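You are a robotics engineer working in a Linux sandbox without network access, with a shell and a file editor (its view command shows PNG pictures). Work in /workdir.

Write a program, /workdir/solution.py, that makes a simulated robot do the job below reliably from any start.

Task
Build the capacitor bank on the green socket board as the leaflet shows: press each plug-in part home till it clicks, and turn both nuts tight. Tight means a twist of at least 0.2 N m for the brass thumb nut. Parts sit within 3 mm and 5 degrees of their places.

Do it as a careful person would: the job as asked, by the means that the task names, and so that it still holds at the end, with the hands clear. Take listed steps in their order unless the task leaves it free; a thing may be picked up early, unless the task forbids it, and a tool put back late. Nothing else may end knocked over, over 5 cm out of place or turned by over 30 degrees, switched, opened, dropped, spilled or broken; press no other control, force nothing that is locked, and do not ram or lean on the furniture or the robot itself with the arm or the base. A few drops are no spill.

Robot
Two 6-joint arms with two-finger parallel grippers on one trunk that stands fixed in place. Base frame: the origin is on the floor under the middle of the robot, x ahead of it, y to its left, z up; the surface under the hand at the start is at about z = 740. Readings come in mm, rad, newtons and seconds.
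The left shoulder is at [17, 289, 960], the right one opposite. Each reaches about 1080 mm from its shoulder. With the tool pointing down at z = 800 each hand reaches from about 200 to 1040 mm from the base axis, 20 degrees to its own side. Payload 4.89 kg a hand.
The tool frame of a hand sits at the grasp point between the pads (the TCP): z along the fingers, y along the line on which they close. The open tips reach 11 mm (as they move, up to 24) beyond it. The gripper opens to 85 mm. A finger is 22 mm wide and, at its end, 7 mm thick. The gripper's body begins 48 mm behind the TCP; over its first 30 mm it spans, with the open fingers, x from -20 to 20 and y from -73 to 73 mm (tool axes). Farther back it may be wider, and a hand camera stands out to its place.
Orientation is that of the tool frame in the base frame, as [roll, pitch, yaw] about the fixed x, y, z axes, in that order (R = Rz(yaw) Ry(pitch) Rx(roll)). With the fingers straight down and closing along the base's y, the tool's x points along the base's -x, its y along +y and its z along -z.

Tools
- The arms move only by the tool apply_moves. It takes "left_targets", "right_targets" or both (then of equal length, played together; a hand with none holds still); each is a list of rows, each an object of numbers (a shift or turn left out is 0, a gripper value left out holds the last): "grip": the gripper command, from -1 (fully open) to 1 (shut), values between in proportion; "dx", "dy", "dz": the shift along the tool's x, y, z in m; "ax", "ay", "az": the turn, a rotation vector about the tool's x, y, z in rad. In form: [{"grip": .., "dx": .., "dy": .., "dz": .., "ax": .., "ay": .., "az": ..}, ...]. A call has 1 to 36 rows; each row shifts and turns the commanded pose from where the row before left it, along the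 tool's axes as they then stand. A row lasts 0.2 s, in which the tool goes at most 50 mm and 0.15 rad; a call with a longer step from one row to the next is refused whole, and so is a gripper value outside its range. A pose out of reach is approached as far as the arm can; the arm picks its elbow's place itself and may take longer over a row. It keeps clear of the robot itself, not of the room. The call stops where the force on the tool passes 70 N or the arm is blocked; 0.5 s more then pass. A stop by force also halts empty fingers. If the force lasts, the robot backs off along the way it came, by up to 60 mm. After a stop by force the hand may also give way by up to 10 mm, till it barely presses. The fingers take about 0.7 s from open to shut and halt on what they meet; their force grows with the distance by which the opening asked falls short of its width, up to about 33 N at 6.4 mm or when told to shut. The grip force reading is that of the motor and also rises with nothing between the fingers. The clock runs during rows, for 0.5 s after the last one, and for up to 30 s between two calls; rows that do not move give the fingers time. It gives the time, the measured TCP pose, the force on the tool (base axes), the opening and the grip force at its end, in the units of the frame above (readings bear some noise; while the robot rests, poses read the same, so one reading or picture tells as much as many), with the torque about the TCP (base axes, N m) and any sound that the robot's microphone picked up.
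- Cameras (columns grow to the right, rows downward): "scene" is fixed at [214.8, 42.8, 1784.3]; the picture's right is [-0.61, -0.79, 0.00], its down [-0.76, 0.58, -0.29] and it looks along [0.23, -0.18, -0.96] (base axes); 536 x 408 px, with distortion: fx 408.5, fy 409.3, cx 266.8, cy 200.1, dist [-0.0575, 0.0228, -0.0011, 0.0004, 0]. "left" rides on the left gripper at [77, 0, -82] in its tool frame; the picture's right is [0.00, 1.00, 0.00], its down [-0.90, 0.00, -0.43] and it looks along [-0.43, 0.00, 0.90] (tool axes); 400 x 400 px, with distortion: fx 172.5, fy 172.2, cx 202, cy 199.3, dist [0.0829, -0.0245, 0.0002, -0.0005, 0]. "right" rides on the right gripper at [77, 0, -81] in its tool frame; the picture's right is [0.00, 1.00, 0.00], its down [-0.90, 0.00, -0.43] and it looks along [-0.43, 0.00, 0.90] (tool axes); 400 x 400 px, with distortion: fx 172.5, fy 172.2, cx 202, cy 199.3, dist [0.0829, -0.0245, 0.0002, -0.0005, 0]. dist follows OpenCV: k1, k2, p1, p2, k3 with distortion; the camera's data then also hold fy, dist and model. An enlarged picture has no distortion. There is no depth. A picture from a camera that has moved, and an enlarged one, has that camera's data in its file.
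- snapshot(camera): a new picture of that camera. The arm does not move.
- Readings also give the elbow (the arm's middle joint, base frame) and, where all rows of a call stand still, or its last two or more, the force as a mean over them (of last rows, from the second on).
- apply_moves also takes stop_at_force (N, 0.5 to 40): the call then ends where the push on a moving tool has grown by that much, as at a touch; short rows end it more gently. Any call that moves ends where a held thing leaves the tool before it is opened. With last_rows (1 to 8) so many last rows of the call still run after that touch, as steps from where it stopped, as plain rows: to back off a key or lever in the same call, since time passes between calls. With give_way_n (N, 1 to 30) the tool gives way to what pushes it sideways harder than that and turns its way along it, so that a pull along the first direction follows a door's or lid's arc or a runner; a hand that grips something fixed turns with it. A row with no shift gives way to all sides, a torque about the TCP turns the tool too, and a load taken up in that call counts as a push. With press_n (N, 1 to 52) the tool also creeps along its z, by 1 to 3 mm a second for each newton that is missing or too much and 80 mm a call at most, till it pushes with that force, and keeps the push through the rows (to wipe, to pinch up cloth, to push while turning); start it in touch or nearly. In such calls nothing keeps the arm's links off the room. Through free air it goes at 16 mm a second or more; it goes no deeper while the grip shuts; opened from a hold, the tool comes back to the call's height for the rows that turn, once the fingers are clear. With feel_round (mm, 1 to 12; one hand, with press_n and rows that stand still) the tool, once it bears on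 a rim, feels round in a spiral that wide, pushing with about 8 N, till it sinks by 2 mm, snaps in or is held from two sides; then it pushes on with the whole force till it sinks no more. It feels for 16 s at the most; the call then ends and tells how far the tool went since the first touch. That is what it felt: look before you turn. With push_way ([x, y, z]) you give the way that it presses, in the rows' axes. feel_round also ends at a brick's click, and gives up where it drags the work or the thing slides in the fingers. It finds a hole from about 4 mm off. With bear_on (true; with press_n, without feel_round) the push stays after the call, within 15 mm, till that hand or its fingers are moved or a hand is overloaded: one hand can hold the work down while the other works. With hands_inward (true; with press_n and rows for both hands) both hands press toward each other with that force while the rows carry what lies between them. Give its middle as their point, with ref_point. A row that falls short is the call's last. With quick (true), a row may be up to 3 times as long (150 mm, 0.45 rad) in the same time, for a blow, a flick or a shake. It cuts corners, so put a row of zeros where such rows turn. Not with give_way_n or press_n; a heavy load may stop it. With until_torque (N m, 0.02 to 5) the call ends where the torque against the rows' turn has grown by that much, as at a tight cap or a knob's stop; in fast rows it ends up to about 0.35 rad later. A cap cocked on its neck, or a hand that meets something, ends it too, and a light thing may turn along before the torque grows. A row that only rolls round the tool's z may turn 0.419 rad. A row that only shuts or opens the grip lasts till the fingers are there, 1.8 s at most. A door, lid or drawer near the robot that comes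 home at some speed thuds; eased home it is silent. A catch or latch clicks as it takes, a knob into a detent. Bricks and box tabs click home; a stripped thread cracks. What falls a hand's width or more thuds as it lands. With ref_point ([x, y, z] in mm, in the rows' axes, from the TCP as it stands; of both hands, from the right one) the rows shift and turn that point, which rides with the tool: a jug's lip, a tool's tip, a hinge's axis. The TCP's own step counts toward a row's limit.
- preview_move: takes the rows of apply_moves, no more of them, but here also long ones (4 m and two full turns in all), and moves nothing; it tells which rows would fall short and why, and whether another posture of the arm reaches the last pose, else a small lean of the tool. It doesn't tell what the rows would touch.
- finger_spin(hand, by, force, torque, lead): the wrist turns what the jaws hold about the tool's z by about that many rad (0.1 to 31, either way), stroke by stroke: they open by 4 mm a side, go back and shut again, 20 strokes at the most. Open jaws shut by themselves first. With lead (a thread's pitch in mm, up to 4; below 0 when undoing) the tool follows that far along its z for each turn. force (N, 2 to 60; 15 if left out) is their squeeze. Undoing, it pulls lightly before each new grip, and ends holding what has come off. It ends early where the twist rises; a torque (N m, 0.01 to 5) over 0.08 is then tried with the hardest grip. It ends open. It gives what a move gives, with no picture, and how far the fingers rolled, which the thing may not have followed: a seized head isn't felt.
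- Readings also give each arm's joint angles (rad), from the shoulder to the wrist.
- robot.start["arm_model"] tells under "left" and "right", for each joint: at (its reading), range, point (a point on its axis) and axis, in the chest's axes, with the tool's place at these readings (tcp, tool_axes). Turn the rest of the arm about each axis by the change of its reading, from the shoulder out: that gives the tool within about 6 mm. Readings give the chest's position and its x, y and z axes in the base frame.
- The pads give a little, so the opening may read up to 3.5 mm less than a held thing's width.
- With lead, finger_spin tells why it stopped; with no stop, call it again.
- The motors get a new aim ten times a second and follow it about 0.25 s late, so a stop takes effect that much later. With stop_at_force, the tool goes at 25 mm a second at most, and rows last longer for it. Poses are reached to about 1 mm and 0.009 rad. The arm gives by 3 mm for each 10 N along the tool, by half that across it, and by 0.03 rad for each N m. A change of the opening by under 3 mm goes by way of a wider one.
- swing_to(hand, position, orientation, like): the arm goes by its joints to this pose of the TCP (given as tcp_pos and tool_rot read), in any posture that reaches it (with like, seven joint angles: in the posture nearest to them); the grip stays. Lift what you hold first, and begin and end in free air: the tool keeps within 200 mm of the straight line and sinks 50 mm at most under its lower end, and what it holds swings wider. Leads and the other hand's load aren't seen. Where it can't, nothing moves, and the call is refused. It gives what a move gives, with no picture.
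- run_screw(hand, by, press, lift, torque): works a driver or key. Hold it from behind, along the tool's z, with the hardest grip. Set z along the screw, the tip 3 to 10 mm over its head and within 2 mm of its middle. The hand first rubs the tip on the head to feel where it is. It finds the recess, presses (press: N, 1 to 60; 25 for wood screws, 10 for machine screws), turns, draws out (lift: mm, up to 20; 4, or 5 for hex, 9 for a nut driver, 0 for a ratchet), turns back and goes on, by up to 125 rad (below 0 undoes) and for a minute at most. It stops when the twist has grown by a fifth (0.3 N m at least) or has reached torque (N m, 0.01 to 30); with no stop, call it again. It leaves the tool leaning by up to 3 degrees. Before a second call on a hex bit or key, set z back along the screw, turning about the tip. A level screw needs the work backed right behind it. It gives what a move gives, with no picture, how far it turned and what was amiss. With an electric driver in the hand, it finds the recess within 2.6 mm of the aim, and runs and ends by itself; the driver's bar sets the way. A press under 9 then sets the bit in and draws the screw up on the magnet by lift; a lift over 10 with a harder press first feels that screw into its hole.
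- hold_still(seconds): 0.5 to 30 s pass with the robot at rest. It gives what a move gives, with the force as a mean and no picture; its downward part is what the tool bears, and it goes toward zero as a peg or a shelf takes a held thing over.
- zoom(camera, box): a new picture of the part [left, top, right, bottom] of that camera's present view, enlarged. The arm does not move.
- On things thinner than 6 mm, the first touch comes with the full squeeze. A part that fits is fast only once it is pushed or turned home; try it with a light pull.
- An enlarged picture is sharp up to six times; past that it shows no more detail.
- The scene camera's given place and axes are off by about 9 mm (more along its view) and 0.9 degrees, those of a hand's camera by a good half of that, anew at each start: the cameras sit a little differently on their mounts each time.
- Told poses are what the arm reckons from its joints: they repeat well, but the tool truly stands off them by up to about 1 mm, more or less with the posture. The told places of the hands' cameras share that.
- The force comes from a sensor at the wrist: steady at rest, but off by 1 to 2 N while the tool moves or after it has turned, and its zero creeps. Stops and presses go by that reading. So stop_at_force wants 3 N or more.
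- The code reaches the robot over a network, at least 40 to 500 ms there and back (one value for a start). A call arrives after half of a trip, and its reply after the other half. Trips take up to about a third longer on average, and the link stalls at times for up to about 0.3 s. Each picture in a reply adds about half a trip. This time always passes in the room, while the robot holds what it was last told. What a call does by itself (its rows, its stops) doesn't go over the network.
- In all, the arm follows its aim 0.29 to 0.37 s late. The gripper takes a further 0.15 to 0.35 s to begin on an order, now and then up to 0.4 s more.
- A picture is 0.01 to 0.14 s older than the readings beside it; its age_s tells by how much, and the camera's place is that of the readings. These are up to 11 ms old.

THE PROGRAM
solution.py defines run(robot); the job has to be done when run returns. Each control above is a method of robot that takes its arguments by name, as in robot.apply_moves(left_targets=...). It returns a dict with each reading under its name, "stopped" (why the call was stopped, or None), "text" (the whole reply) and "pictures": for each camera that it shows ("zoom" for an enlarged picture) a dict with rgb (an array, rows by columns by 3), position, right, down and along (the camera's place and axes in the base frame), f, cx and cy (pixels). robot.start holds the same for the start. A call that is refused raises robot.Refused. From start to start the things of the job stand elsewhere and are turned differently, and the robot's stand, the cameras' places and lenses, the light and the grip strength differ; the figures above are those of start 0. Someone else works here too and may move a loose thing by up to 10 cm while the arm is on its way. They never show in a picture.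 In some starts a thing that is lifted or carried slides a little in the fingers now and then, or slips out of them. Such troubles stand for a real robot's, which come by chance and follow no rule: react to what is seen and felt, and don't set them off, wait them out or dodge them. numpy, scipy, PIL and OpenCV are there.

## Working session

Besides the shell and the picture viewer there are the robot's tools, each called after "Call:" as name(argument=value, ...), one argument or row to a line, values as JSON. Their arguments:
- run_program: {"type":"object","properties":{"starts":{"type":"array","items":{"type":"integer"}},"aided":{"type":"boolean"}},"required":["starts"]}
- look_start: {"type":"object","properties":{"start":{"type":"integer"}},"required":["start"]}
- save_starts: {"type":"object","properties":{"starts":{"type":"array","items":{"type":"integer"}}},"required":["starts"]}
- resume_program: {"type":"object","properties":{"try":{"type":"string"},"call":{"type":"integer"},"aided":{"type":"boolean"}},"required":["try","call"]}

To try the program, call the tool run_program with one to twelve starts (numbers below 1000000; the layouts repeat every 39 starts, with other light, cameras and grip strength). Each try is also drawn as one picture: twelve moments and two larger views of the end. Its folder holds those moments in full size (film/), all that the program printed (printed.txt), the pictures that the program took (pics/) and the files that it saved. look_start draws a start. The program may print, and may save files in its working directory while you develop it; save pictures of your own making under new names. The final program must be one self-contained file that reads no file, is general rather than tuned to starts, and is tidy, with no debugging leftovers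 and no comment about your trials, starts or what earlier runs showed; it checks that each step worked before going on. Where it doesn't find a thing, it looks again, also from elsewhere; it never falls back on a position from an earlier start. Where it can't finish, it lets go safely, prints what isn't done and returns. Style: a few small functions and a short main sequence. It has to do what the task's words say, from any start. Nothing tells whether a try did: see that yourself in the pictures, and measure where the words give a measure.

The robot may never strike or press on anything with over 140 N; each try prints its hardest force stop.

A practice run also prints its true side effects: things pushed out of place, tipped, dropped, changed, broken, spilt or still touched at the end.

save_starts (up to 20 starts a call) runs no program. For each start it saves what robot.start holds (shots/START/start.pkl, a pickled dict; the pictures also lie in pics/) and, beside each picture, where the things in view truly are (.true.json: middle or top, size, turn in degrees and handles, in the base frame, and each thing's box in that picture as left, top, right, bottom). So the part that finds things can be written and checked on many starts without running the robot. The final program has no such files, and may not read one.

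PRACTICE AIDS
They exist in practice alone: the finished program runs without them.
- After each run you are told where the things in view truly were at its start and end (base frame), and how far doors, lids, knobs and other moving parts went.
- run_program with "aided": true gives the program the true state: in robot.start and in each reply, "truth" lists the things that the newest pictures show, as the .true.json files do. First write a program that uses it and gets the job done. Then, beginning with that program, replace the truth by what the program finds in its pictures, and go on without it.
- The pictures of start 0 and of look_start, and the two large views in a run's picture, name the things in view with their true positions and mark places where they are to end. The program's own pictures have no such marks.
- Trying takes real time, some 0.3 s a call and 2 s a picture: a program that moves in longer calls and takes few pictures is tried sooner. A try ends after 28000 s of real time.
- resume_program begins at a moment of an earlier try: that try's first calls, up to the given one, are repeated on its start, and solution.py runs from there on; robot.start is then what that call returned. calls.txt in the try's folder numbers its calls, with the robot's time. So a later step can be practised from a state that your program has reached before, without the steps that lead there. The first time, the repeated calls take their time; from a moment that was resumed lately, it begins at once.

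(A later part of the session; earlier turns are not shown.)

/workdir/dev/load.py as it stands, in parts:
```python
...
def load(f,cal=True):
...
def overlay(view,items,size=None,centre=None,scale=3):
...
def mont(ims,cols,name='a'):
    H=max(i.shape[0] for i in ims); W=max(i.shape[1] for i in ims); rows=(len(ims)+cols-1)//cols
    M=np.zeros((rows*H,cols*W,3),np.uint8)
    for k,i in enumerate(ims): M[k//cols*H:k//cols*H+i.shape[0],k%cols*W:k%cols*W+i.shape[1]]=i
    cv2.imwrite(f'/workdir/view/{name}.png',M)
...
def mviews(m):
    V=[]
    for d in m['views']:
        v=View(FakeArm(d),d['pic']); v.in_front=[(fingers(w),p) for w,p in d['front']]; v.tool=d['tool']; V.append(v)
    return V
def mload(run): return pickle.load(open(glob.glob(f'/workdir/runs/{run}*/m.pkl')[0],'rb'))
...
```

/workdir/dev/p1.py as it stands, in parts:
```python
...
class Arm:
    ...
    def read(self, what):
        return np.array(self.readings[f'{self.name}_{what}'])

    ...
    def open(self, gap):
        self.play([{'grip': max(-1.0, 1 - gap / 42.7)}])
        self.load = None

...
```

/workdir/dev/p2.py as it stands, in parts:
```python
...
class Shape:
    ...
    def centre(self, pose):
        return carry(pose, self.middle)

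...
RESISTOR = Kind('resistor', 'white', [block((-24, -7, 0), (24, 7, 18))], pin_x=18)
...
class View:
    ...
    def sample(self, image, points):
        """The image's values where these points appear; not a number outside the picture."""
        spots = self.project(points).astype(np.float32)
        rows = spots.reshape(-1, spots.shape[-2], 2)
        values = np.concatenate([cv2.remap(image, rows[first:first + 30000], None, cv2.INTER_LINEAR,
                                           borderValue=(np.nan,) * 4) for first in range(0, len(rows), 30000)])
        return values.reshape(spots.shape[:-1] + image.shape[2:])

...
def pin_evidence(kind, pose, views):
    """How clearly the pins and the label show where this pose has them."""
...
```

```bash
cd /workdir; cat dev/p4.py
```

```text
# ---------------------------------------------------------------- the bench

def square(centre, half):
    return np.array(centre) + corners((-half, -half, 0), (half, half, 0))


class Bench:
    """The arms, and what they have seen of the things on the table."""

    def __init__(self, robot):
        readings = dict(robot.start)
        self.arms = [Arm(robot, name, readings) for name in ('left', 'right')]
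        self.board, self.leaflet, self.rest = None, None, None
        self.built, self.loose, self.views = [], [], []
        self.stations = itertools.cycle([(-30, 265), (-75, 180), (-10, 340)])

    @property
    def fixed(self):
        furniture = [(BOARD, self.board), (LEAFLET, self.leaflet), (BAR_REST, self.rest)]
        return ([thing for thing in furniture if thing[1] is not None]
                + [(kind, self.board @ place) for kind, place in self.built])

    def clear_of_leaflet(self, arm, tools):
        return self.leaflet is None or all(shape.clearance(pose, [(LEAFLET, self.leaflet)]) > 12
                                           for tool in tools for shape, pose in arm.parts(tool))

    def travel(self, arm, goal):
        """Takes the hand up into free air and round the leaflet, to the goal or to right above it."""
        arm.move(arm.aloft(arm.tool))
        goal = arm.aloft(goal)
        if not self.clear_of_leaflet(arm, arm.path(goal, 30)):
            for pose in (arm.tool, goal):
                too_near = max(0, carry(inv(self.leaflet), pose[:3, 3])[0] + 120)
                arm.move(frame(-too_near * self.leaflet[:3, 0]) @ pose)
        arm.move(goal)

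    def park(self, arm):
        self.travel(arm, shift(450, arm.side * 400, TABLE + 260) @ DOWN)

    def make_way(self, arm):
        self.park(self.arms[arm is self.arms[0]])

    def arm_for(self, point):
        """The arm on this point's side, with the other out of its way."""
        arm = self.arms[int(point[1] < self.board[1, 3] / 2)]
        self.make_way(arm)
        return arm

    def survey(self):
        """Takes pictures of the whole table, each time from other places."""
        (back, out), self.views = next(self.stations), []
        for arm in self.arms:
            arm.open(85)
        for x, arm in itertools.product((770, 455), self.arms):
            self.travel(arm, arm.eye_at((x + back, arm.side * out, TABLE + 420)))
            self.views += [arm.look(square((x, arm.side * y, TABLE), 185)) for y in (115, 390)]

    def find_board(self):
        """Finds the board and the leaflet, and calibrates the cameras on the board's holes."""
        self.survey()
        for arm in self.arms:
            learn_table_tint(arm, self.views)
        rough, views = find_plate(self.views, (300, -400), (900, 400))[0], []
        for arm in self.arms:
            self.make_way(arm)
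            side = arm.side
            for offset, yaw, tilt in (((-70, 0, 300), 0, 0), ((-30, side * 70, 210), 0, 0), ((0, -90, 215), 85, 0),
                                      ((0, 90, 215), -85, 0), ((0, side * 170, 190), -side * 90, -35)):
                self.travel(arm, arm.eye_at(rough[:3, 3] + offset, yaw, tilt))
                views.append(arm.look(carry(rough, corners((-48, -82, 0), (45, 82, 0)))))
        self.board = calibrate(self.arms, views, rough)
        self.review()

    def follow_board(self):
        """Sees whether the board, which lies loose, has shifted."""
        arm = min(self.arms, key=lambda arm: (arm.load is not None, apart(arm.tool, self.board)[0]))
        self.make_way(arm)
        for half, offset in ((140, (-45, 0, 250)), (260, (-70, 0, 400)), (140, (-45, 20, 250))):
            middle = self.board[:3, 3]
            view = self.look_at(arm, middle, half, offset)
            pose, score = find_plate([view], middle - 260, middle + 260)
            moved = norm(carry(pose, HOLES) - carry(self.board, HOLES), axis=1).max()
            if score > 0.55 and moved > 1.2:
                self.board = at_height(pose, middle[2])
            if score > 0.55 and half < 200:
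                return
        raise Trouble('the board does not show clearly')

    def review(self):
        """Works out from the last survey where the leaflet and the loose parts are."""
        self.leaflet = find_leaflet(self.views, self.board)
        middle = self.board[:2, 3]
        self.take_stock(self.views, middle + (-340, -480), middle + (260, 350), KINDS)

    def take_stock(self, views, low, high, kinds):
        """Replaces what was known of the loose parts on this stretch by what the views show."""
        self.loose = [part for part in self.loose if part.kind not in kinds
                      or (part.centre[:2] < low).any() or (part.centre[:2] > high).any()]
        wanted = [kind for kind, _ in STEPS[len(self.built):]]
        for kind in filter(wanted.__contains__, kinds):
            sure = [part.thing for part in self.loose if part.score > SURE]
            self.loose += find_parts(kind, views, low, high, self.fixed + sure)

    def others(self, part):
        return [other.thing for other in self.loose if other is not part and other.score > SURE]

    def look_at(self, arm, point, half, offset):
        """A picture of a spot, from this offset across the tool."""
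        for yaw, flip in itertools.product((0, -90, 90, -135, 135), (1, -1)):
            way = carry(turn('z', arm.side * yaw), np.multiply(offset, (1, arm.side * flip, 1)))
            tool = arm.eye_at(point + way, arm.side * yaw)
            if arm.solve(tool) is not None and self.clear_of_leaflet(arm, [tool]):
                self.travel(arm, tool)
                return arm.look(square(point, half))
        raise Trouble(f'no view of {point.round()}')

    def look_twice(self, point, half):
        arm = self.arm_for(point)
        return [self.look_at(arm, point, half, offset) for offset in ((-10, 0, 235), (-55, 115, 225))]

    def inspect(self, rough):
        """Looks closely at where a part was seen. Returns the room round each part of its kind there."""
        kind, point = rough.kind, np.r_[rough.centre[:2], TABLE + 12]
        views = self.look_twice(point, 140 if kind is BAR else 115)
        self.take_stock(views, point[:2] - 80, point[:2] + 80, KINDS if kind is BAR else KINDS[1:])
        near = [part for part in self.loose if part.kind is kind and norm(part.centre[:2] - point[:2]) < 55]
        self.loose = [part for part in self.loose if part not in near or part.score > SURE]
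        near = [part for part in near if part.score > SURE]
        if kind is BAR and near and self.rest is None and kind.lowest(near[0].pose) > TABLE + 7:
            self.rest = at_height(near[0].pose, TABLE + 10)
        return [Surroundings(part, self.fixed + self.others(part), views) for part in near]

    def candidates(self, kind):
        """The loose parts of a kind: those that lie on the board first, then the surest and the freest."""
        def promise(part):
            on_board = part.score > SURE and ground(part.centre, [(PLATE, self.board)]) > 0
            return on_board, min(part.score, 0.85) * 200 + kind.clearance(part.pose, self.others(part)) + part.score
        return sorted((part for part in self.loose if part.kind is kind), key=promise, reverse=True)

    def free_spot(self, near):
        """A bare spot on the table in front of the board."""
        middle = self.board[:2, 3]
        plan = Plan(self.views, 'table', middle + (-280, -330), middle + (-50, 300), TABLE)
        things = self.fixed + [part.thing for part in self.loose]
        bare = (plan.values > 0.5) & ~within(plan.points + (0, 0, 6), things, 0)
        room = ndimage.distance_transform_edt(np.pad(ndimage.binary_closing(bare), 1))[1:-1, 1:-1] * plan.CELL
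        merits = np.minimum(room, 75) - norm(plan.points[..., :2] - near[:2], axis=2) / 40
        return plan.points[np.unravel_index(merits.argmax(), merits.shape)]


# ---------------------------------------------------------------- handling one part

class Job(Planner):
    """Brings one part from the table to its seat."""

    def choose(self):
        """Finds a part that can be lifted; failing that, draws one clear or surveys the table anew."""
        hemmed_in = []
        for rough in self.bench.candidates(self.kind)[:6]:
            rooms = self.bench.inspect(rough)
            picks = [pick for pick in map(self.pick, rooms) if pick]
            if picks:
                return min(picks, key=lambda pick: pick.cost)
            hemmed_in += rooms
        for room in hemmed_in:
            plan = self.drag(room)
            if plan:
                self.draw_clear(room.part, *plan)
                raise Trouble(f'a {self.kind.name} was hemmed in and had to be drawn clear')
        self.bench.survey()
        self.bench.review()
        raise Trouble(f'no {self.kind.name} could be lifted')

    def draw_clear(self, part, arm, tool, way):
        self.bench.make_way(arm)
        arm.shut()
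        self.bench.travel(arm, tool)
        if not arm.feel(shift(z=-6) @ tool, 4):
            arm.slide(way @ arm.tool, 2, press_n=8, push_way=(-arm.tool[2, :3]).tolist())
        arm.move(arm.aloft(arm.tool))
        arm.open(85)
        self.bench.loose = [Part(self.kind, way @ part.pose, part.score) if other is part else other
                            for other in self.bench.loose]

    def close_in(self, arm, tool):
        if not arm.feel(tool):
            arm.move(tool @ shift(z=-APPROACH))
            raise Trouble(f'the {arm.name} hand touched something on its way to the {self.kind.name}')

    def look_between(self, lookers, pose):
        """Pictures of the part at this pose, from hands whose fingers may hide some of it."""
        region = carry(pose, self.kind.middle + corners(-self.kind.size / 2 - 12, self.kind.size / 2 + 12))
        views = [looker.look(region) for looker in lookers]
        for view in views:
            view.in_front = [(fingers(looker.gap), looker.tool) for looker in lookers]
        return views

    def pick_up(self):
        """Lifts a part off the table and returns the arm that holds it."""
        _, arm, grip, play, part, views = self.choose()
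        kind, gap = self.kind, grip.width + 2 * play
        self.bench.make_way(arm)
        arm.open(gap)
        ready = part.pose @ grip.pose @ shift(z=-APPROACH)
        self.bench.travel(arm, ready)
        if not arm.feel(ready):
            raise Trouble(f'something is in the way above the {kind.name}')
        close = self.look_between([arm], part.pose)
        pose = refine(kind, part.pose, views + close, (2, 2, 2, 1, 1, 3), reaches=(3, 2, 2, 1.3, 1.3))
        if agreement(kind, pose, close) < 0.6:
            raise Trouble(f'the {kind.name} is no longer where it was')
        tool = pose @ grip.pose
        self.close_in(arm, shift(z=max(0, TABLE + 2 - fingers(grip.width).lowest(tool))) @ tool)
        arm.shut()
        if not arm.holds(grip.width):
            arm.open(gap)
            raise Trouble(f'the fingers did not close properly on the {kind.name}')
        arm.load = grip
        self.bench.loose.remove(part)
        arm.move(shift(z=15) @ arm.tool, 5)
        arm.move(arm.aloft(arm.tool), 20)
        self.measure(arm)
        return arm

    def measure(self, arm, *watchers):
        """Sees how the part really sits in the fingers, and returns its pose."""
        kind, expected = self.kind, arm.tool @ inv(arm.load.pose)
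        if not arm.holds(arm.load.width):
            raise Trouble(f'the {kind.name} has slipped')
        views = self.look_between([arm, *watchers], expected)
        pose = fit_in_fingers(kind, expected, arm.tool, views)
        if agreement(kind, pose, views) < 0.55:
            raise Trouble(f'the {kind.name} does not show clearly in the fingers')
        arm.load = Grip(kind, inv(pose) @ arm.tool)
        return pose

    def hand_over(self, giver, route):
        """Passes the part to the other hand, unless it has shifted too far. Returns the arm that holds it."""
        taker, grip = self.other(giver), route.grip
        self.bench.travel(giver, route.meeting @ giver.load.pose)
        taker.open(grip.width + 11)
        ready = giver.tool @ inv(giver.load.pose) @ grip.pose
        self.bench.travel(taker, ready @ shift(z=-90))
        leaving = taker
        try:
            taker.move(ready @ shift(z=-APPROACH - 10), 20)
            tool = self.measure(giver, taker) @ grip.pose
            if can_share(giver.load, grip, 0) and apart(tool, ready)[1] < 15:
                taker.move(tool @ shift(z=-APPROACH))
                self.close_in(taker, tool)
                taker.shut()
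                if taker.holds(grip.width):
                    taker.load, leaving = grip, giver
                leaving.open((leaving.load or grip).width + 10)
                leaving.move(leaving.tool @ shift(z=-APPROACH - 10), 10)
                self.measure(self.other(leaving), leaving)
        finally:
            leaving.move(leaving.tool @ shift(z=-45))
            self.bench.park(leaving)
        return self.other(leaving)

    def lay_aside(self, arm):
        """Sets the part down on a bare spot, or the bar on its rest."""
        kind, grip = self.kind, arm.load
        if kind is BAR and self.bench.rest is not None:
            poses = [self.bench.rest @ spin for spin in kind.spins]
        else:
            level, spot = levelled(kind, DOWN @ inv(grip.pose)), self.bench.free_spot(arm.tool[:3, 3])
            poses = [kind.resting(turn('z', yaw) @ level, *spot[:2]) for yaw in range(0, 360, 45)]
        poses = [pose for pose in poses if all(arm.solve(shift(z=z) @ pose @ grip.pose) is not None for z in (0, 110))]
        if not poses:
            raise Trouble(f'there is no place for the {kind.name}')
        pose = min(poses, key=lambda pose: apart(pose @ grip.pose, DOWN)[1])
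        self.bench.make_way(arm)
        self.bench.travel(arm, pose @ grip.pose)
        arm.feel(shift(z=-5) @ pose @ grip.pose, 4)
        arm.open(grip.width + 14)
        self.bench.loose.append(Part(kind, pose, 1.0))
        arm.move(arm.aloft(arm.tool), 20)

    def set_in(self, arm):
        """Lowers the part on to its seat and presses it home. Tells whether it went in."""
        kind = self.kind
        self.bench.make_way(arm)
        self.bench.travel(arm, self.seated(arm, arm.load))
        self.measure(arm)
        tool = self.seated(arm, arm.load)
        if tool is None:
            return False
        arm.move(arm.aloft(tool))
        if arm.feel(shift(z=kind.entry + 2) @ tool):
            clicked = arm.press(16, 4) if kind.pins else arm.press(9, 3)
            if kind.pins and not clicked and (arm.tool - tool)[2, 3] < 6:
                clicked = arm.press(28, 1)
            across, high = norm((arm.tool - tool)[:2, 3]), (arm.tool - tool)[2, 3]
            if clicked if kind.pins else across < 4 and high < (9.7 if kind is NUT else 3.5):
                return True
        arm.move(arm.aloft(arm.tool), 10)
        self.bench.follow_board()
        return False

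    def tighten(self, arm):
        """Runs the nut down its stud till it resists, and tries whether it bears the twist that is asked for."""
        upright, arm.load = arm.tool[:3, :3], None
        for _ in range(5):
            if arm.call('finger_spin', hand=arm.name, by=31, lead=1, torque=0.3)['stopped']:
                arm.move(frame(arm.tool[:3, 3], upright))
                arm.shut()
                stopped = arm.play([{'az': 0.01}] * 20, until_torque=0.25)['stopped']
                arm.open(35)
                if 'torque' in str(stopped):
                    return
        raise Trouble('the thumb nut does not get tight')

    def let_go(self, arm, width):
        """Leaves the part in its seat and checks that it sits there."""
        arm.open(width + 9)
        arm.move(shift(z=APPROACH) @ arm.tool, 12)
        views = self.look_between([arm], self.seat)
        pose = refine(self.kind, self.seat, views, (1, 1, 3, 2, 2, 2), reaches=(3, 3, 2, 1.3, 1.3))
        if agreement(self.kind, pose, views) < 0.55 or apart(pose, self.seat)[0] > 3.5:
            raise Trouble(f'the {self.kind.name} is not in its seat')

    def deliver(self):
        """Takes a part from the table to its seat and makes it fast there."""
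        arm, misses = self.pick_up(), 0
        for _ in range(6):
            route = self.route(arm, arm.load)
            if route.grip is None or misses == 2:
                break
            if route.meeting is not None:
                arm = self.hand_over(arm, route)
            elif self.set_in(arm):
                width = arm.load.width
                if self.kind is NUT:
                    self.tighten(arm)
                return self.let_go(arm, width)
            else:
                misses += 1
        raise Trouble(f'the {self.kind.name} needs a better grip')

    def occupant(self):
        """The pose of a part that stands in the seat already, or None."""
        kind = self.kind
        views = self.bench.look_twice(kind.centre(self.seat), 130 if kind is BAR else 60)
        fits = [refine(kind, shift(z=z) @ self.seat, views, (2, 2, 6, 3, 3, 3)) for z in (0, 7)]
        pose = max(fits, key=lambda fit: likeness(kind, fit, views))
        in_seat = norm((pose - self.seat)[:2, 3]) < 3 and -3 < (pose - self.seat)[2, 3] < kind.entry
        return pose if in_seat and likeness(kind, pose, views) > SURE else None

    def make_fast(self, pose):
        """Presses a part home with shut fingertips, or tightens a nut, that stands in its seat."""
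        kind, arm = self.kind, self.bench.arm_for(pose[:3, 3])
        gap, height = (26, 4) if kind is NUT else (0, kind.size[2])
        tool = frame(carry(pose, (0, 0, height))) @ DOWN @ shift(z=-tip(gap))
        arm.open(gap + 10 * (kind is NUT))
        self.bench.travel(arm, tool)
        if kind is NUT:
            self.close_in(arm, tool)
            self.tighten(arm)
        elif arm.feel(shift(z=-4) @ tool, 4):
            raise Trouble(f'there is no {kind.name} in the seat')
        else:
            arm.press(25, 1)
        arm.move(shift(z=3) @ arm.tool)
        self.let_go(arm, 50)

    def recover(self):
        """Empties both hands safely, and looks for a part that has fallen."""
        for arm in self.arms:
            if not arm.load:
                continue
            arm.shut()
            if arm.gap > 8:
                self.lay_aside(arm)
            else:
                self.bench.survey()
                self.bench.review()

    def attempt(self, again):
        self.recover()
        self.bench.follow_board()
        pose = self.occupant() if again else None
        self.deliver() if pose is None else self.make_fast(pose)
        self.bench.built.append((self.kind, self.place))


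# ---------------------------------------------------------------- the job

def persist(step, tries):
    """Tries a step till it works; the step is told whether it has failed before."""
    for count in range(tries):
        try:
            return step(count > 0)
        except Trouble as trouble:
            print(f'Trouble: {trouble}.')
    raise Trouble('a step has failed too often')


def run(robot):
    bench = Bench(robot)
    try:
        persist(lambda again: bench.find_board(), 3)
        for kind, place in STEPS:
            persist(Job(bench, kind, place).attempt, 10)
    except Trouble as trouble:
        print(f'Stopped: {trouble}.')
    for arm in bench.arms:
        bench.park(arm)
    left = [kind.name for kind, _ in STEPS[len(bench.built):]]
    print('Not fitted: ' + ', '.join(left) if left else 'The capacitor bank is built.')
```

```bash
cd /workdir; cat dev/dbg.py dev/load.py dev/g.sh dev/s.py dev/m.py; ls runs | tail -30
```

```text
# ================= DEV ONLY
import pickle, time, traceback
_f=open('log.txt','w'); _S={'truth':None,'t':0,'n':0}; _M=[]
def L(*a): print('%5.0f #%d'%(_S['t'],_S['n']),*a,file=_f,flush=True)
np.set_printoptions(precision=1,suppress=True,linewidth=200)
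class _Spy:
    def __init__(s,r): s.r=r; s.start=r.start; s.Refused=r.Refused
    def __getattr__(s,n):
        def f(**k):
            r=getattr(s.r,n)(**k); _S['n']+=1; _S['t']=r.get('t',_S['t'])
            if n=='zoom': _S['truth']=r.get('truth'); _S['pic']=r['pictures']['zoom']
            if n!='zoom' and (r.get('stopped') or r.get('heard') or 'feel_round' in k or 'until_torque' in k or n=='finger_spin'):
                h=k.get('hand') or ('left' if 'left_targets' in k else 'right')
                L('  CALL',n,h[0],{a:b for a,b in k.items() if 'targets' not in a and a not in('push_way','hand')},'stop:',str(r.get('stopped')).split('hand): ')[-1][:60],'heard:',r.get('heard'),'tcp',r.get(h+'_tcp_pos'),'F',r.get(h+'_force'),'gap',r.get(h+'_grip_width'),[l[:70] for l in r['text'].split('\n') if ('rolled' in l or 'felt' in l or 'first touch' in l) and 'stopped' not in l])
            return r
        return f
def _truth(kind,pose):
    tr=_S['truth']; tr=tr['things'] if isinstance(tr,dict) else tr
    c=kind.whole.centre(pose); c=c+(0 if not kind.pins else 0)
    T=[t for t in tr or [] if kind.name in t['name']]
    if not T: return ''
    t=min(T,key=lambda t:norm(t['centre']-c))
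    if norm(t['centre']-c)>25: return ''
    return 'err %s tilt %.1f/%s'%(c-t['centre'],np.degrees(np.arccos(np.clip(pose[2,2],-1,1))),t.get('tilt'))
def _desc(g):
    m=carry(inv(g.pose),g.kind.middle); return 'w%d lean%.1f u%.1f d%.1f a%d'%(g.width,g.lean,m[0],tip(g.width)-m[2],g.area)
_look=Arm.look; _V=[]
def _look2(s,p):
    v=_look(s,p); v.raw=dict(_S['pic']); _V.append(v); return v
Arm.look=_look2
def _keep(tag,kind,pose,views,**k):
    _M.append(dict(tag=tag,t=_S['t'],kind=kind.name,pose=pose,truth=_S['truth'],views=[dict(pic=v.raw,camera=v.camera,tint=v.arm.table_tint,arm=v.arm.name,tool=frame(v.arm.offset)@v.told,front=[(round(2*sh.bodies[0].vertices[:,1].min()),p) for sh,p in v.in_front]) for v in views],**k))
def _wrap(cls,name,after):
    old=getattr(cls,name)
    def new(s,*a,**k):
        n0=len(_V); before=[x.load for x in s.arms]
        try: r=old(s,*a,**k)
        except Trouble as e:
            if not getattr(e,'told',0): L('TROUBLE in',name,e,'gaps',[x.gap for x in s.arms]); e.told=1
            if name=='measure' and _V[n0:] and a[0].load: _keep('lost',s.kind,a[0].tool@inv(a[0].load.pose),_V[n0:])
            raise
        after(s,r,a,_V[n0:],before); return r
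    setattr(cls,name,new)
def _m(s,r,a,V,b):
    old=b[s.arms.index(a[0])]; exp=a[0].tool@inv(old.pose); d=inv(a[0].tool)@r@inv(exp)@a[0].tool
    L(' measure',a[0].name[0],len(V),_desc(a[0].load),'moved',a[0].tool[:3,:3].T@(s.kind.centre(r)-s.kind.centre(exp)),'%.1f'%np.degrees(twist(np.eye(4),d)[1]),'ag %.2f'%agreement(s.kind,r,V),'gap %.1f'%a[0].read('grip_width'),_truth(s.kind,r))
    _keep('measure',s.kind,r,V,expected=exp)
_wrap(Job,'measure',_m)
def _c(s,r,a,V,b):
    ro=s.route(r.arm,r.grip); t=r.part.pose@r.grip.pose
    L('PICK',s.kind.name,r.part.centre,'sc %.2f'%r.part.score,r.arm.name[0],_desc(r.grip),'tilt %.0f play'%np.degrees(np.arccos(min(1,-t[2,2]))),r.play,'c%.1f'%r.cost,'->',('aside' if ro.grip is None else 'direct' if ro.meeting is None else _desc(ro.grip)))
_wrap(Job,'choose',_c)
def _i(s,r,a,V,b):
    L(' inspect',a[0].kind.name,a[0].centre,'%.2f'%a[0].score,[(x.part.centre.round().tolist(),round(float(x.part.score),2),_truth(x.part.kind,x.part.pose)) for x in r])
    _keep('inspect',a[0].kind,r[0].part.pose if r else a[0].pose,V)
_wrap(Bench,'inspect',_i)
_wrap(Bench,'review',lambda s,r,a,V,b:_keep('survey',BAR,s.board,s.views,loose=[(p.kind.name,p.pose,p.score) for p in s.loose],built=len(s.built),leaflet=s.leaflet) or L('STOCK board',s.board[:3,3],'leaflet',s.leaflet[:2,3],[(p.kind.name.split()[-1][:3],*p.centre[:2].round().astype(int).tolist(),round(float(p.score),2)) for p in s.loose]))
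def _s(s,r,a,V,b): L(' set_in',r,'at',(a[0].tool@inv(a[0].load.pose)-s.seat)[:3,3])
_wrap(Job,'set_in',_s)
_wrap(Job,'occupant',lambda s,r,a,V,b:(L(' occupant',None if r is None else (r-s.seat)[:3,3]),_keep('occupant',s.kind,s.seat if r is None else r,V)))
_fp=find_plate
def find_plate(views,low,high):
    p,s=_fp(views,low,high); tr=_S['truth']; tr=(tr['things'] if isinstance(tr,dict) else tr) or []
    L(' plate',p[:2,3],'%.2f yaw %.2f'%(s,np.degrees(np.arctan2(p[1,0],p[0,0]))),[(t['centre'][:2],t['yaw']) for t in tr if 'board' in t['name']]); return p,s
def _tr(tag):
    tr=_S['truth']; tr=(tr['things'] if isinstance(tr,dict) else tr) or []
for _n in ('hand_over','lay_aside','draw_clear','pick_up','tighten','let_go','attempt','make_fast'): _wrap(Job,_n,lambda s,r,a,V,b,_n=_n:L(' done',_n) if _n not in('pick_up','attempt','let_go') else None)
_ag=agreement
def agreement(kind,pose,views):
    r=_ag(kind,pose,views); import sys; who=sys._getframe(1).f_code.co_name
    if who in('pick_up','let_go'):
        loc=sys._getframe(1).f_locals; ref=loc['part'].pose if who=='pick_up' else loc['self'].seat
        L(' ',who,'ag %.2f'%r,'moved',kind.centre(pose)-kind.centre(ref),'%.1f'%apart(pose,ref)[1],_truth(kind,pose)); _keep(who,kind,pose,views)
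    return r
_run=run
def run(robot):
    t=time.time()
    try: _run(_Spy(robot))
    except Exception: L(traceback.format_exc()); print(traceback.format_exc()[-600:])
    pickle.dump(_M,open('m.pkl','wb')); L('END real %.0f'%(time.time()-t))
import sys,pickle,glob,time,warnings
for p in ('p1','p2','p3'):
    try: exec(compile(open(f'/workdir/dev/{p}.py').read(),p,'exec'))
    except FileNotFoundError: pass
np.set_printoptions(precision=2,suppress=True,linewidth=170)
def files(): 
    d={}
    for f in sorted(glob.glob('/workdir/runs/*/data.pkl')): d[int(f.split('start')[1].split('/')[0])]=f
    return dict(sorted(d.items()))
def load(f,cal=True):
    D=pickle.load(open(f,'rb')); arms={n:Arm(None,n,D['start']) for n in('left','right')}
    for e in D['log']:
        v=View(arms[e['arm']],e['pic']); v.told=e['told']; e['view']=v
    D['arms']=list(arms.values()); D['V']=lambda tag:[e['view'] for e in D['log'] if e['tag']==tag]
    for a in D['arms']: learn_table_tint(a,D['V']('survey'))
    if cal:
        b,s=Plan(D['V']('survey'),'green',(300,-400),(900,400),TABLE+10).best(60,120,np.arange(-30,31,2),10)
        D['rough']=(b,s); D['board']=calibrate(D['arms'],D['V']('board'),at_height(b,SOCKET_TOP))
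        D['leaflet']=find_leaflet(D['V']('wide')+[D['V']('survey')[i] for i in (0,2)],D['board'])
    return D
def overlay(view,items,size=None,centre=None,scale=3):
    im=view.rgb.clip(0,255).astype(np.uint8)[:,:,::-1]
    o=np.zeros(2)
    if size:
        c=view.project(centre); h=size/2/view.pixel(centre); o=c-h; scale=scale*100/(2*h); n=int(2*h*scale+.5)
    else: n=400*scale
    im=cv2.warpAffine(im,np.array([[scale,0,-o[0]*scale],[0,scale,-o[1]*scale]]),(n,n),flags=cv2.INTER_CUBIC)
    for kind,pose in items:
        p,a,w,ol=visible_edges(kind,pose,view)
        for u,k in zip((view.project(p)-o)*scale,ol): cv2.circle(im,tuple(np.clip(u,-999,9999).round().astype(int)),1,(255,0,255) if k else (255,255,0),-1)
        for pin in kind.pins:
            u=(view.project(carry(pose,pin.vertices.mean(0)-[0,0,4]))-o)*scale; cv2.circle(im,tuple(np.clip(u,-999,9999).round().astype(int)),3,(0,0,255),1)
    return im
def mont(ims,cols,name='a'):
    H=max(i.shape[0] for i in ims); W=max(i.shape[1] for i in ims); rows=(len(ims)+cols-1)//cols
    M=np.zeros((rows*H,cols*W,3),np.uint8)
    for k,i in enumerate(ims): M[k//cols*H:k//cols*H+i.shape[0],k%cols*W:k%cols*W+i.shape[1]]=i
    cv2.imwrite(f'/workdir/view/{name}.png',M)
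KN={'yellow tank capacitor':CAPACITOR,'blue current sensor':SENSOR,'white bleeder resistor':RESISTOR,'red clamp bar':BAR,'brass thumb nut':NUT}
KK={k.name:k for k in KINDS}
class FakeArm:
    def __init__(s,d): s.told=d['camera']; s.offset=np.zeros(3); s.mount=np.eye(4); s.table_tint=d['tint']; s.name=d['arm']
def mviews(m):
    V=[]
    for d in m['views']:
        v=View(FakeArm(d),d['pic']); v.in_front=[(fingers(w),p) for w,p in d['front']]; v.tool=d['tool']; V.append(v)
    return V
def mload(run): return pickle.load(open(glob.glob(f'/workdir/runs/{run}*/m.pkl')[0],'rb'))
def mtruth(m,pose=None):
    kind=KK[m['kind']]; tr=m['truth']; tr=tr['things'] if isinstance(tr,dict) else tr
    c=kind.whole.centre(m['pose'] if pose is None else pose); T=[t for t in tr or [] if kind.name in t['name'] and norm(t['centre']-c)<25]
    return min(T,key=lambda t:norm(t['centre']-c)) if T else None
#!/bin/bash
# g.sh run t0 t1 : log lines in a time span
awk -v a=$2 -v b=$3 '$1+0>=a && $1+0<=b' /workdir/runs/$1*/log.txt | sed 's/CALL apply_moves//; s/it sank and bears again, or is held from two sides; the comm/SANK/; s/the force on the tool changed by as much as was asked; the c/TOUCH/; s/the \(left\|right\) tool went//; s/capacitor/cap/g' | cut -c1-${4:-200}
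# usage: s.py run cols size t1 t2 ... : overlays of kept fits at those times
exec(open('/workdir/dev/load.py').read())
cols=int(sys.argv[1]); sc=float(sys.argv[2]); ims=[]
for a in sys.argv[3:]:
    if '_' in a: M=mload(a); continue
    m=min(M,key=lambda m:abs(m['t']-float(a)))
    for v in mviews(m):
        im=overlay(v,[(KK[m['kind']],m['pose'])],scale=2); im=cv2.resize(im,None,fx=sc/2,fy=sc/2,interpolation=cv2.INTER_AREA)
        ims.append(cv2.putText(im,'%s %.0f'%(m['tag'],m['t']),(3,14),0,.5,(0,0,255),1))
mont(ims,cols)
import sys,cv2,numpy as np
# usage: m.py out cols scale files...
out=sys.argv[1]; cols=int(sys.argv[2]); sc=float(sys.argv[3]); fs=sys.argv[4:]
ims=[cv2.imread(f) for f in fs]
ims=[cv2.resize(i,None,fx=sc,fy=sc,interpolation=cv2.INTER_CUBIC if sc>1 else cv2.INTER_AREA) for i in ims]
H=max(i.shape[0] for i in ims); W=max(i.shape[1] for i in ims)
rows=(len(ims)+cols-1)//cols
M=np.zeros((rows*H,cols*W,3),np.uint8)
for k,i in enumerate(ims):
    cv2.putText(i,fs[k].split('/')[-1][:-4],(3,12),0,0.4,(255,0,255),1)
    M[k//cols*H:k//cols*H+i.shape[0],k%cols*W:k%cols*W+i.shape[1]]=i
cv2.imwrite('/workdir/view/'+out+'.png',M)
011_start24
012_start0
012_start14
012_start18
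012_start24
012_start30
012_start8
013_start10
013_start12
013_start15
013_start17
013_start18
013_start23
013_start24
013_start29
013_start36
013_start5
013_start6
013_start7
014_start1
014_start7
015_start1
015_start7
016_start1
017_start7
018_start7
019_start39
019_start44
019_start52
019_start63
```

```bash
cd /workdir; sed -n 275,330p dev/p2.py; nproc; free -g; ls runs/019_start39 runs/019_start63; cat runs/019_start63/printed.txt | tail -20
```

```text
        self.low = np.array(low[:2], float)
        x, y = np.meshgrid(*(np.arange(a, b, self.CELL) for a, b in zip(low[:2], high[:2])), indexing='ij')
        self.points = np.dstack([x, y, np.full(x.shape, z)])
        masks = [view.mask(colour).copy() for view in views]
        for (shape, pose), (view, mask) in itertools.product(things, zip(views, masks)):
            if shape is LEAFLET or isinstance(shape, Kind):
                mask[view.silhouette(carry(pose, shape.vertices))] = np.nan
        layers = np.array([view.sample(mask, self.points) for view, mask in zip(views, masks)])
        self.values = (np.nansum(layers, 0) / np.maximum(np.isfinite(layers).sum(0), 1)).astype(np.float32)

    def match(self, outline, yaws, margin=6):
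        """For each cell, how well the outline fits there with a free margin round it, and at which yaw."""
        half = int((norm(outline[:, :2], axis=1).max() + margin) / self.CELL) + 2
        scores = []
        for yaw in yaws:
            hull = cv2.convexHull(((carry(turn('z', yaw), outline)[:, 1::-1] / self.CELL + half) * 16).astype(np.int32))
            inner = cv2.fillConvexPoly(np.zeros((2 * half + 1,) * 2, np.float32), hull, 1, shift=4)
            ring = cv2.dilate(inner, disc(margin / self.CELL)) - inner
            scores.append(cv2.filter2D(self.values, -1, inner / inner.sum() - 0.6 * ring / ring.sum(),
                                       borderType=cv2.BORDER_CONSTANT))
        return np.max(scores, axis=0), np.array(yaws)[np.argmax(scores, axis=0)]

    def best(self, half_x, half_y, yaws, margin):
        """The pose and the score of the rectangle that fits best."""
        scores, turns = self.match(corners((-half_x, -half_y, 0), (half_x, half_y, 0)), yaws, margin)
        cell = np.unravel_index(scores.argmax(), scores.shape)
        return frame(self.points[cell]) @ turn('z', turns[cell]), scores[cell]


# ---------------------------------------------------------------- fitting parts to pictures

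def visible_edges(kind, pose, view):
    """Points on the edges that the view shows, the way across each, its weight, and whether it is outline."""
    points, along, one, other = kind.edges.transpose(1, 0, 2)
    rays = carry(inv(pose), view.camera[:3, 3]) - points
    rays /= norm(rays, axis=1, keepdims=True)
    facing = ((one * rays).sum(1) > 0) * 1 + ((other * rays).sum(1) > 0)
    shown = (facing == 1) | ((facing == 2) & kind.sharp)
    if len(kind.bodies) > 1:
        shown &= kind.distance(points + rays * np.array([2, 5, 9, 15])[:, None, None]).min(0) > -0.3
    for shape, place in view.in_front:
        sight = points[shown] + rays[shown] * np.arange(2, 60, 4)[:, None, None]
        shown[shown] = shape.distance(carry(inv(place) @ pose, sight)).min(0) > -0.5
    across = np.cross(along, rays)
    weights = norm(across, axis=1) + 1e-9
    across *= (np.where((across * (one + other)).sum(1) < 0, -1, 1) / weights)[:, None]
    overhang = np.abs((one * across).sum(1)) + np.abs((other * across).sum(1)) - 1
    rounding = np.where(facing == 1, overhang, 0.3 * ((one + other) * across).sum(1)) * kind.rounding
    points = points - across * rounding[:, None]
    groups, weights = np.abs(along[shown]).argmax(1), weights[shown]
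    weights = weights * (weights.sum() / 3 + 5) / (np.bincount(groups, weights)[groups] + 5)   # short edges count too
    return carry(pose, points[shown]), across[shown] @ pose[:3, :3].T, weights, facing[shown] == 1


def edge_strength(view, colour, points, across, outline, offsets, half):
    """How strong an edge of a thing of this colour each point has, at each offset across it."""
2
               total        used        free      shared  buff/cache   available
Mem:               3           0           3           0           0           3
Swap:              0           0           0
runs/019_start39:
calls.txt
film
film.png
log.txt
m.pkl
pics
printed.txt
solution.py

runs/019_start63:
calls.txt
film
film.png
log.txt
pics
printed.txt
solution.py
Trouble: the capacitor needs a better grip.
Trouble: the capacitor is no longer where it was.
Trouble: the capacitor needs a better grip.
Trouble: no capacitor could be lifted.
Trouble: no capacitor could be lifted.
Trouble: no capacitor could be lifted.
Trouble: no capacitor could be lifted.
Trouble: no capacitor could be lifted.
```

```bash
cd /workdir; dev/g.sh 019_start39 0 5000 230 | grep -v CALL | tail -70
```

```text
  688 #403  measure r 1 w34 lean90.0 u-8.0 d4.9 a180 moved [ 0.  -0.   0.1] -0.0 ag 0.93 gap 34.0 err [-1.   0.1  0.8] tilt 90.0/90
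  701 #409  measure r 2 w34 lean90.0 u-7.9 d4.9 a180 moved [0.  0.  0.1] 0.0 ag 0.84 gap 34.0 err [-0.7  0.4  1. ] tilt 25.1/25
  710 #416  measure l 2 w16 lean2.4 u1.1 d12.5 a572 moved [ 1.1 -0.   0.5] -2.4 ag 0.88 gap 16.4 err [-0.3  0.4 -0.2] tilt 25.1/25
  716 #418  done hand_over
  725 #421  measure l 1 w16 lean3.2 u-0.0 d9.6 a504 moved [-1.1  0.   2.9] -0.7 ag 0.84 gap 16.4 err [ 0.3  1.8 -2.8] tilt 0.5/3
  736 #424    l {'press_n': 16, 'feel_round': 4} stop: SANK heard: snap tcp [611.1, -66.8, 790.9] F [0.7, 0.4, 2.7] gap 16.4 [' since the first touch: [0.1, 1.7, -8.8]']
  736 #424  set_in True at [ 0.5  2.3 -2.7]
  739 #427   let_go ag 0.81 moved [ 0.2 -0.2 -1. ] 0.2 err [-0.6 -0.7 -1.9] tilt 0.2/0
  746 #431  plate [ 649.7 -119.5] 0.50 yaw 0.00 [([650.0, -120.0], -90.0)]
  751 #433  plate [ 650.6 -122. ] 0.58 yaw -0.11 [([650.0, -120.0], -90.0)]
  753 #435  plate [ 650.1 -120. ] 0.64 yaw -0.03 [([650.0, -120.0], -90.0)]
  761 #440  inspect resistor [ 610.5 -172.2  766.4] 0.83 [([610.0, -174.0, 766.0], 0.94, '')]
  761 #440 PICK resistor [ 610.3 -174.1  765.5] sc 0.94 r w18 lean90.0 u-8.0 d-0.0 a68 tilt 11 play 7 c7.2 -> w48 lean0.0 u0.0 d3.0 a140
  772 #445   pick_up ag 0.56 moved [ 0.  -0.1  0.2] 0.1 
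  772 #445 TROUBLE in pick_up the resistor is no longer where it was gaps [25, 32]
  778 #449  plate [ 649.7 -121. ] 0.69 yaw 0.03 [([650.0, -120.0], -90.0)]
  782 #454  occupant None
  787 #459  inspect resistor [ 610.3 -174.1  765.5] 0.94 [([610.0, -174.0, 765.0], 0.9, '')]
  787 #459 PICK resistor [ 610.4 -174.   765.5] sc 0.90 r w18 lean90.0 u-8.0 d-0.0 a68 tilt 12 play 7 c7.2 -> w48 lean0.0 u0.0 d3.0 a140
  796 #463   pick_up ag 0.59 moved [ 0.  -0.2  0.2] 0.1 
  796 #463 TROUBLE in pick_up the resistor is no longer where it was gaps [25, 32]
  802 #467  plate [ 649.6 -120.8] 0.71 yaw 0.10 [([650.0, -120.0], -90.0)]
  807 #472  occupant None
  812 #477  inspect resistor [ 610.4 -174.   765.5] 0.90 [([610.0, -174.0, 765.0], 0.89, '')]
  812 #477 PICK resistor [ 610.3 -173.9  765. ] sc 0.89 r w18 lean90.0 u-8.0 d-0.0 a68 tilt 12 play 5 c7.7 -> w48 lean0.0 u0.0 d3.0 a140
  823 #482   pick_up ag 0.34 moved [ 0.1 -0.1  0.1] 0.1 
  823 #482 TROUBLE in pick_up the resistor is no longer where it was gaps [25, 28]
  829 #486  plate [ 649.7 -120.4] 0.69 yaw 0.24 [([650.0, -120.0], -90.0)]
  834 #491  occupant None
  838 #495  inspect resistor [ 610.3 -173.9  765. ] 0.89 [([610.0, -173.0, 766.0], 0.83, '')]
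  838 #495 PICK resistor [ 609.9 -173.4  766. ] sc 0.83 r w48 lean90.0 u0.0 d0.0 a72 tilt 0 play 7 c5.4 -> w14 lean0.0 u0.0 d7.0 a308
  845 #499   pick_up ag 0.42 moved [-0.1  0.5 -0.2] 0.1 
  845 #499 TROUBLE in pick_up the resistor is no longer where it was gaps [25, 62]
  848 #502  plate [ 649.6 -120.7] 0.72 yaw 0.09 [([650.0, -120.0], -90.0)]
  852 #506  occupant None
  856 #511  inspect resistor [ 609.9 -173.4  766. ] 0.83 [([610.0, -173.0, 767.0], 0.84, '')]
  856 #511 PICK resistor [ 609.7 -173.4  767.3] sc 0.84 r w48 lean90.0 u0.0 d3.0 a144 tilt 0 play 7 c4.0 -> w14 lean0.0 u0.0 d7.0 a308
  864 #516   pick_up ag 0.50 moved [0.  0.5 0.1] 0.1 
  864 #516 TROUBLE in pick_up the resistor is no longer where it was gaps [25, 62]
  867 #519  plate [ 649.6 -121.1] 0.71 yaw 0.04 [([650.0, -120.0], -90.0)]
  871 #523  occupant None
  875 #527  inspect resistor [ 609.7 -173.4  767.3] 0.84 [([611.0, -174.0, 765.0], 0.89, '')]
  875 #527 PICK resistor [ 610.5 -174.2  764.8] sc 0.89 r w18 lean90.0 u-0.0 d-3.0 a48 tilt 13 play 7 c8.5 -> w48 lean0.0 u0.0 d3.0 a140
  884 #531   pick_up ag 0.53 moved [-0.  -0.1  0.2] 0.0 
  884 #531 TROUBLE in pick_up the resistor is no longer where it was gaps [25, 32]
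  889 #534  plate [ 650.  -120.4] 0.70 yaw 0.17 [([650.0, -120.0], -90.0)]
  892 #538  occupant None
  896 #542  inspect resistor [ 610.5 -174.2  764.8] 0.89 [([610.0, -174.0, 765.0], 0.91, '')]
  896 #542 PICK resistor [ 610.3 -174.1  765.5] sc 0.91 r w18 lean90.0 u-8.0 d-0.0 a68 tilt 12 play 7 c7.2 -> w48 lean0.0 u0.0 d3.0 a140
  905 #546   pick_up ag 0.45 moved [ 0.1 -0.2  0.3] 0.1 
  905 #546 TROUBLE in pick_up the resistor is no longer where it was gaps [25, 32]
  910 #549  plate [ 649.3 -120.7] 0.71 yaw 0.11 [([650.0, -120.0], -90.0)]
  913 #553  occupant None
  917 #557  inspect resistor [ 610.3 -174.1  765.5] 0.91 [([609.0, -174.0, 767.0], 0.9, '')]
  917 #557 PICK resistor [ 609.4 -173.6  767.4] sc 0.90 r w48 lean90.0 u0.0 d3.0 a144 tilt 0 play 7 c4.0 -> w14 lean0.0 u0.0 d7.0 a308
  924 #561   pick_up ag 0.50 moved [0.  0.7 0.5] 0.0 
  924 #561 TROUBLE in pick_up the resistor is no longer where it was gaps [25, 62]
  927 #564  plate [ 649.6 -121. ] 0.70 yaw 0.09 [([650.0, -120.0], -90.0)]
  931 #568  occupant None
  934 #572  inspect resistor [ 609.4 -173.6  767.4] 0.90 [([611.0, -174.0, 766.0], 0.94, '')]
  934 #572 PICK resistor [ 610.5 -174.1  766.1] sc 0.94 r w18 lean90.0 u0.0 d0.0 a88 tilt 10 play 5 c6.8 -> w48 lean0.0 u0.0 d3.0 a140
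  944 #576   pick_up ag 0.83 moved [ 0.  -0.1  0. ] 0.1 
  950 #579 TROUBLE in pick_up the fingers did not close properly on the resistor gaps [25, 28]
  954 #582  plate [ 649.7 -120.6] 0.70 yaw 0.00 [([650.0, -120.0], -90.0)]
  958 #586  occupant None
  962 #590  inspect resistor [ 610.5 -174.1  766.1] 0.94 [([610.0, -173.0, 767.0], 0.84, '')]
  962 #590 PICK resistor [ 609.7 -173.2  766.7] sc 0.84 r w48 lean90.0 u0.0 d3.0 a144 tilt 0 play 7 c4.0 -> w14 lean0.0 u0.0 d7.0 a308
  970 #595   pick_up ag 0.49 moved [0.  0.4 0.1] 0.1 
  970 #595 TROUBLE in pick_up the resistor is no longer where it was gaps [25, 62]
  973 #597 END real 970
```

```bash
cd /workdir; python dev/s.py 4 1.0 019_start39 761 772 019_start44 $(grep 'inspect resistor' runs/019_start44/log.txt | head -1 | awk '{print $1}'); grep -n 'STOCK' runs/019_start39/log.txt | cut -c1-500
```

```text
2:   56 #37 STOCK board [ 649.2 -120.5  762.1] leaflet [ 756.2 -124.5] [('bar', 544, -152, 0.95), ('cap', 660, 75, 0.98), ('cap', 443, 58, 0.98), ('cap', 491, 129, 0.96), ('cap', 434, -39, 0.96), ('cap', 753, 137, 0.95), ('cap', 409, 16, 0.95), ('sen', 784, -478, 0.93), ('nut', 569, -385, 1.0), ('nut', 459, -152, 0.64), ('nut', 685, -528, 0.62), ('nut', 686, -592, 0.6), ('res', 513, -416, 0.92), ('res', 855, -609, 0.88), ('res', 687, -182, 0.84), ('res', 835, -563, 0.8), ('res', 687, -99, 0.78),
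98:  649 #381 STOCK board [ 649.2 -120.5  762.1] leaflet [ 757.2 -124.5] [('res', 855, -609, 0.88), ('bar', 540, -153, 1.0), ('sen', 436, -399, 0.94), ('nut', 458, -152, 1.0), ('nut', 569, -385, 1.0), ('nut', 686, -524, 0.62), ('res', 515, -419, 0.9), ('res', 611, -172, 0.83), ('res', 833, -548, 0.68), ('res', 408, 226, 0.54)]
```

View /workdir/view/a.png

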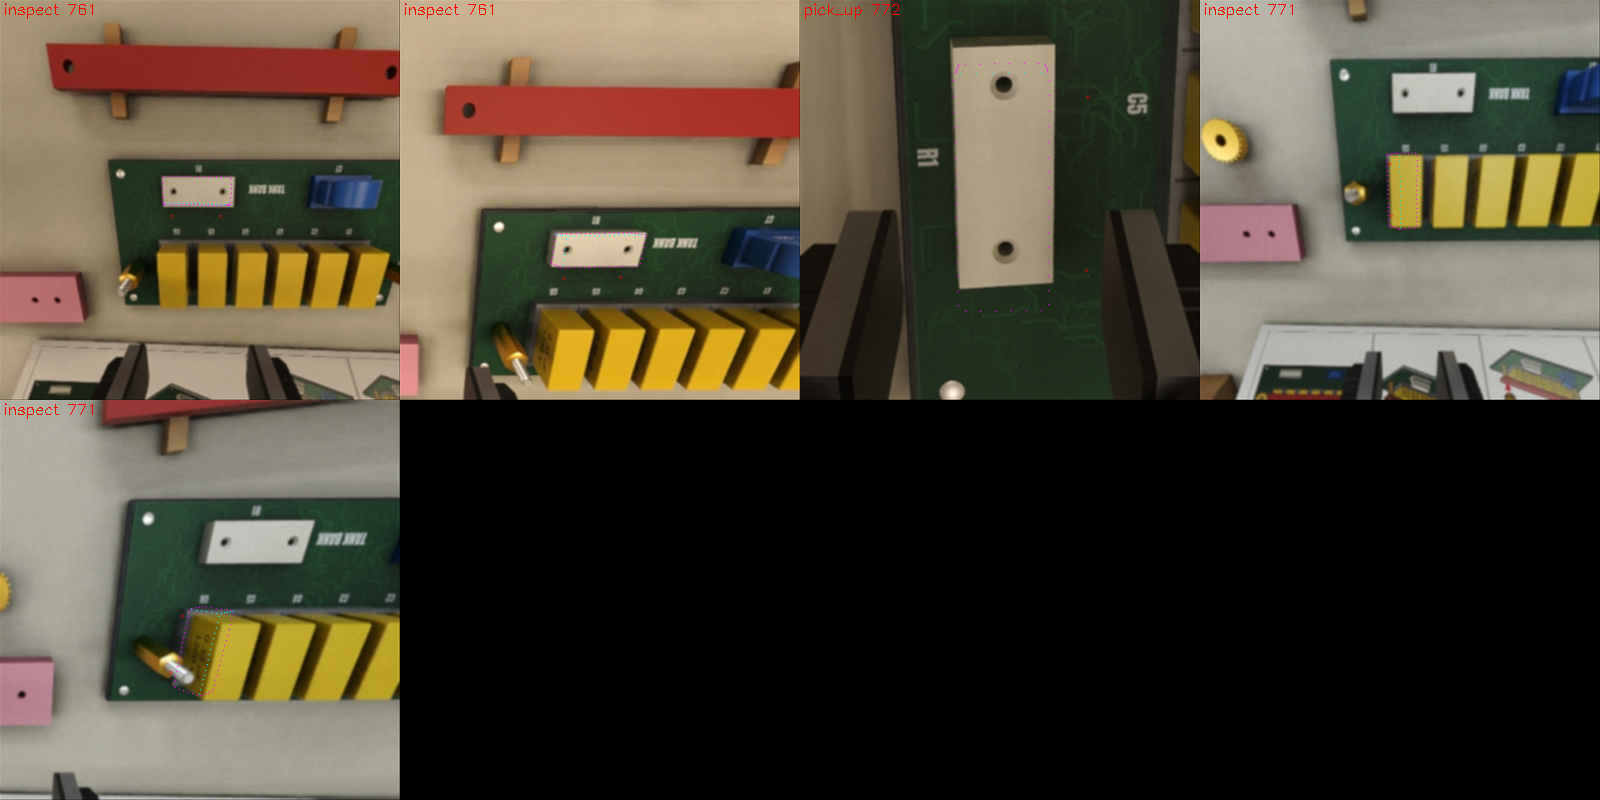

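```bash
cd /workdir; cat > dev/t20.py <<'E'
exec(open('/workdir/dev/load.py').read())
ims=[]
for run in ('019_start39','019_start44','019_start52'):
    M=mload(run); m=[m for m in M if m['tag']=='survey'][0]; V=mviews(m)
    for k,p,s in m['loose']:
        if k=='resistor' and s>0.6:
            c=RESISTOR.centre(p)
            near=[v for v in V if np.isfinite(v.sample(v.rgb,c[None])).all()]
            v=near[0]
            im=overlay(v,[(RESISTOR,p)],size=130,centre=c,scale=2)
            cv2.putText(im,'%s %.2f pin%.2f n%d'%(run[-2:],s,pin_evidence(RESISTOR,p,near),len(near)),(3,14),0,.45,(0,0,255),1); ims.append(im)
            print(run,c,s)
mont(ims,8)
E
python dev/t20.py
```

```text
019_start39 [ 513.48 -415.62  757.39] 0.9188479019408877
019_start39 [ 854.61 -608.9   759.01] 0.8847224261850448
019_start39 [ 687.41 -181.91  779.97] 0.8431890904466982
019_start39 [ 834.98 -563.36  758.7 ] 0.7994196334891349
019_start39 [686.57 -98.55 770.01] 0.7843574412043683
019_start39 [669.67 -75.2  764.21] 0.7811478265961481
019_start39 [ 669.74 -144.89  772.9 ] 0.751729905288676
019_start39 [ 686.82 -126.91  773.  ] 0.679743442064216
019_start44 [670.56 100.77 765.63] 0.8207453204901486
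019_start44 [ 574.86 -297.44  758.92] 0.7731890266951471
019_start44 [687.06  90.2  767.46] 0.7658264029111774
019_start44 [670.32  -3.17 770.36] 0.7530846990175625
019_start44 [687.42 -18.74 772.17] 0.6659681251507669
019_start44 [688.41  39.31 777.28] 0.6496278427434332
019_start44 [687.95   9.58 773.27] 0.6339349761021594
019_start52 [ 808.79 -188.41  755.15] 0.9673939648470535
019_start52 [ 784.02 -414.68  756.2 ] 0.950036728354577
019_start52 [ 807.08 -189.49  767.62] 0.8823437655943192
019_start52 [621.56 102.71 767.75] 0.7751284726202519
019_start52 [621.33  -2.47 768.43] 0.7543812666274223
019_start52 [621.42  69.95 766.24] 0.74896012857396
019_start52 [620.99  53.42 768.82] 0.7422197398992374
019_start52 [621.05  25.73 768.85] 0.7413546996091283
019_start52 [621.55  41.08 768.11] 0.6945672796200707
```

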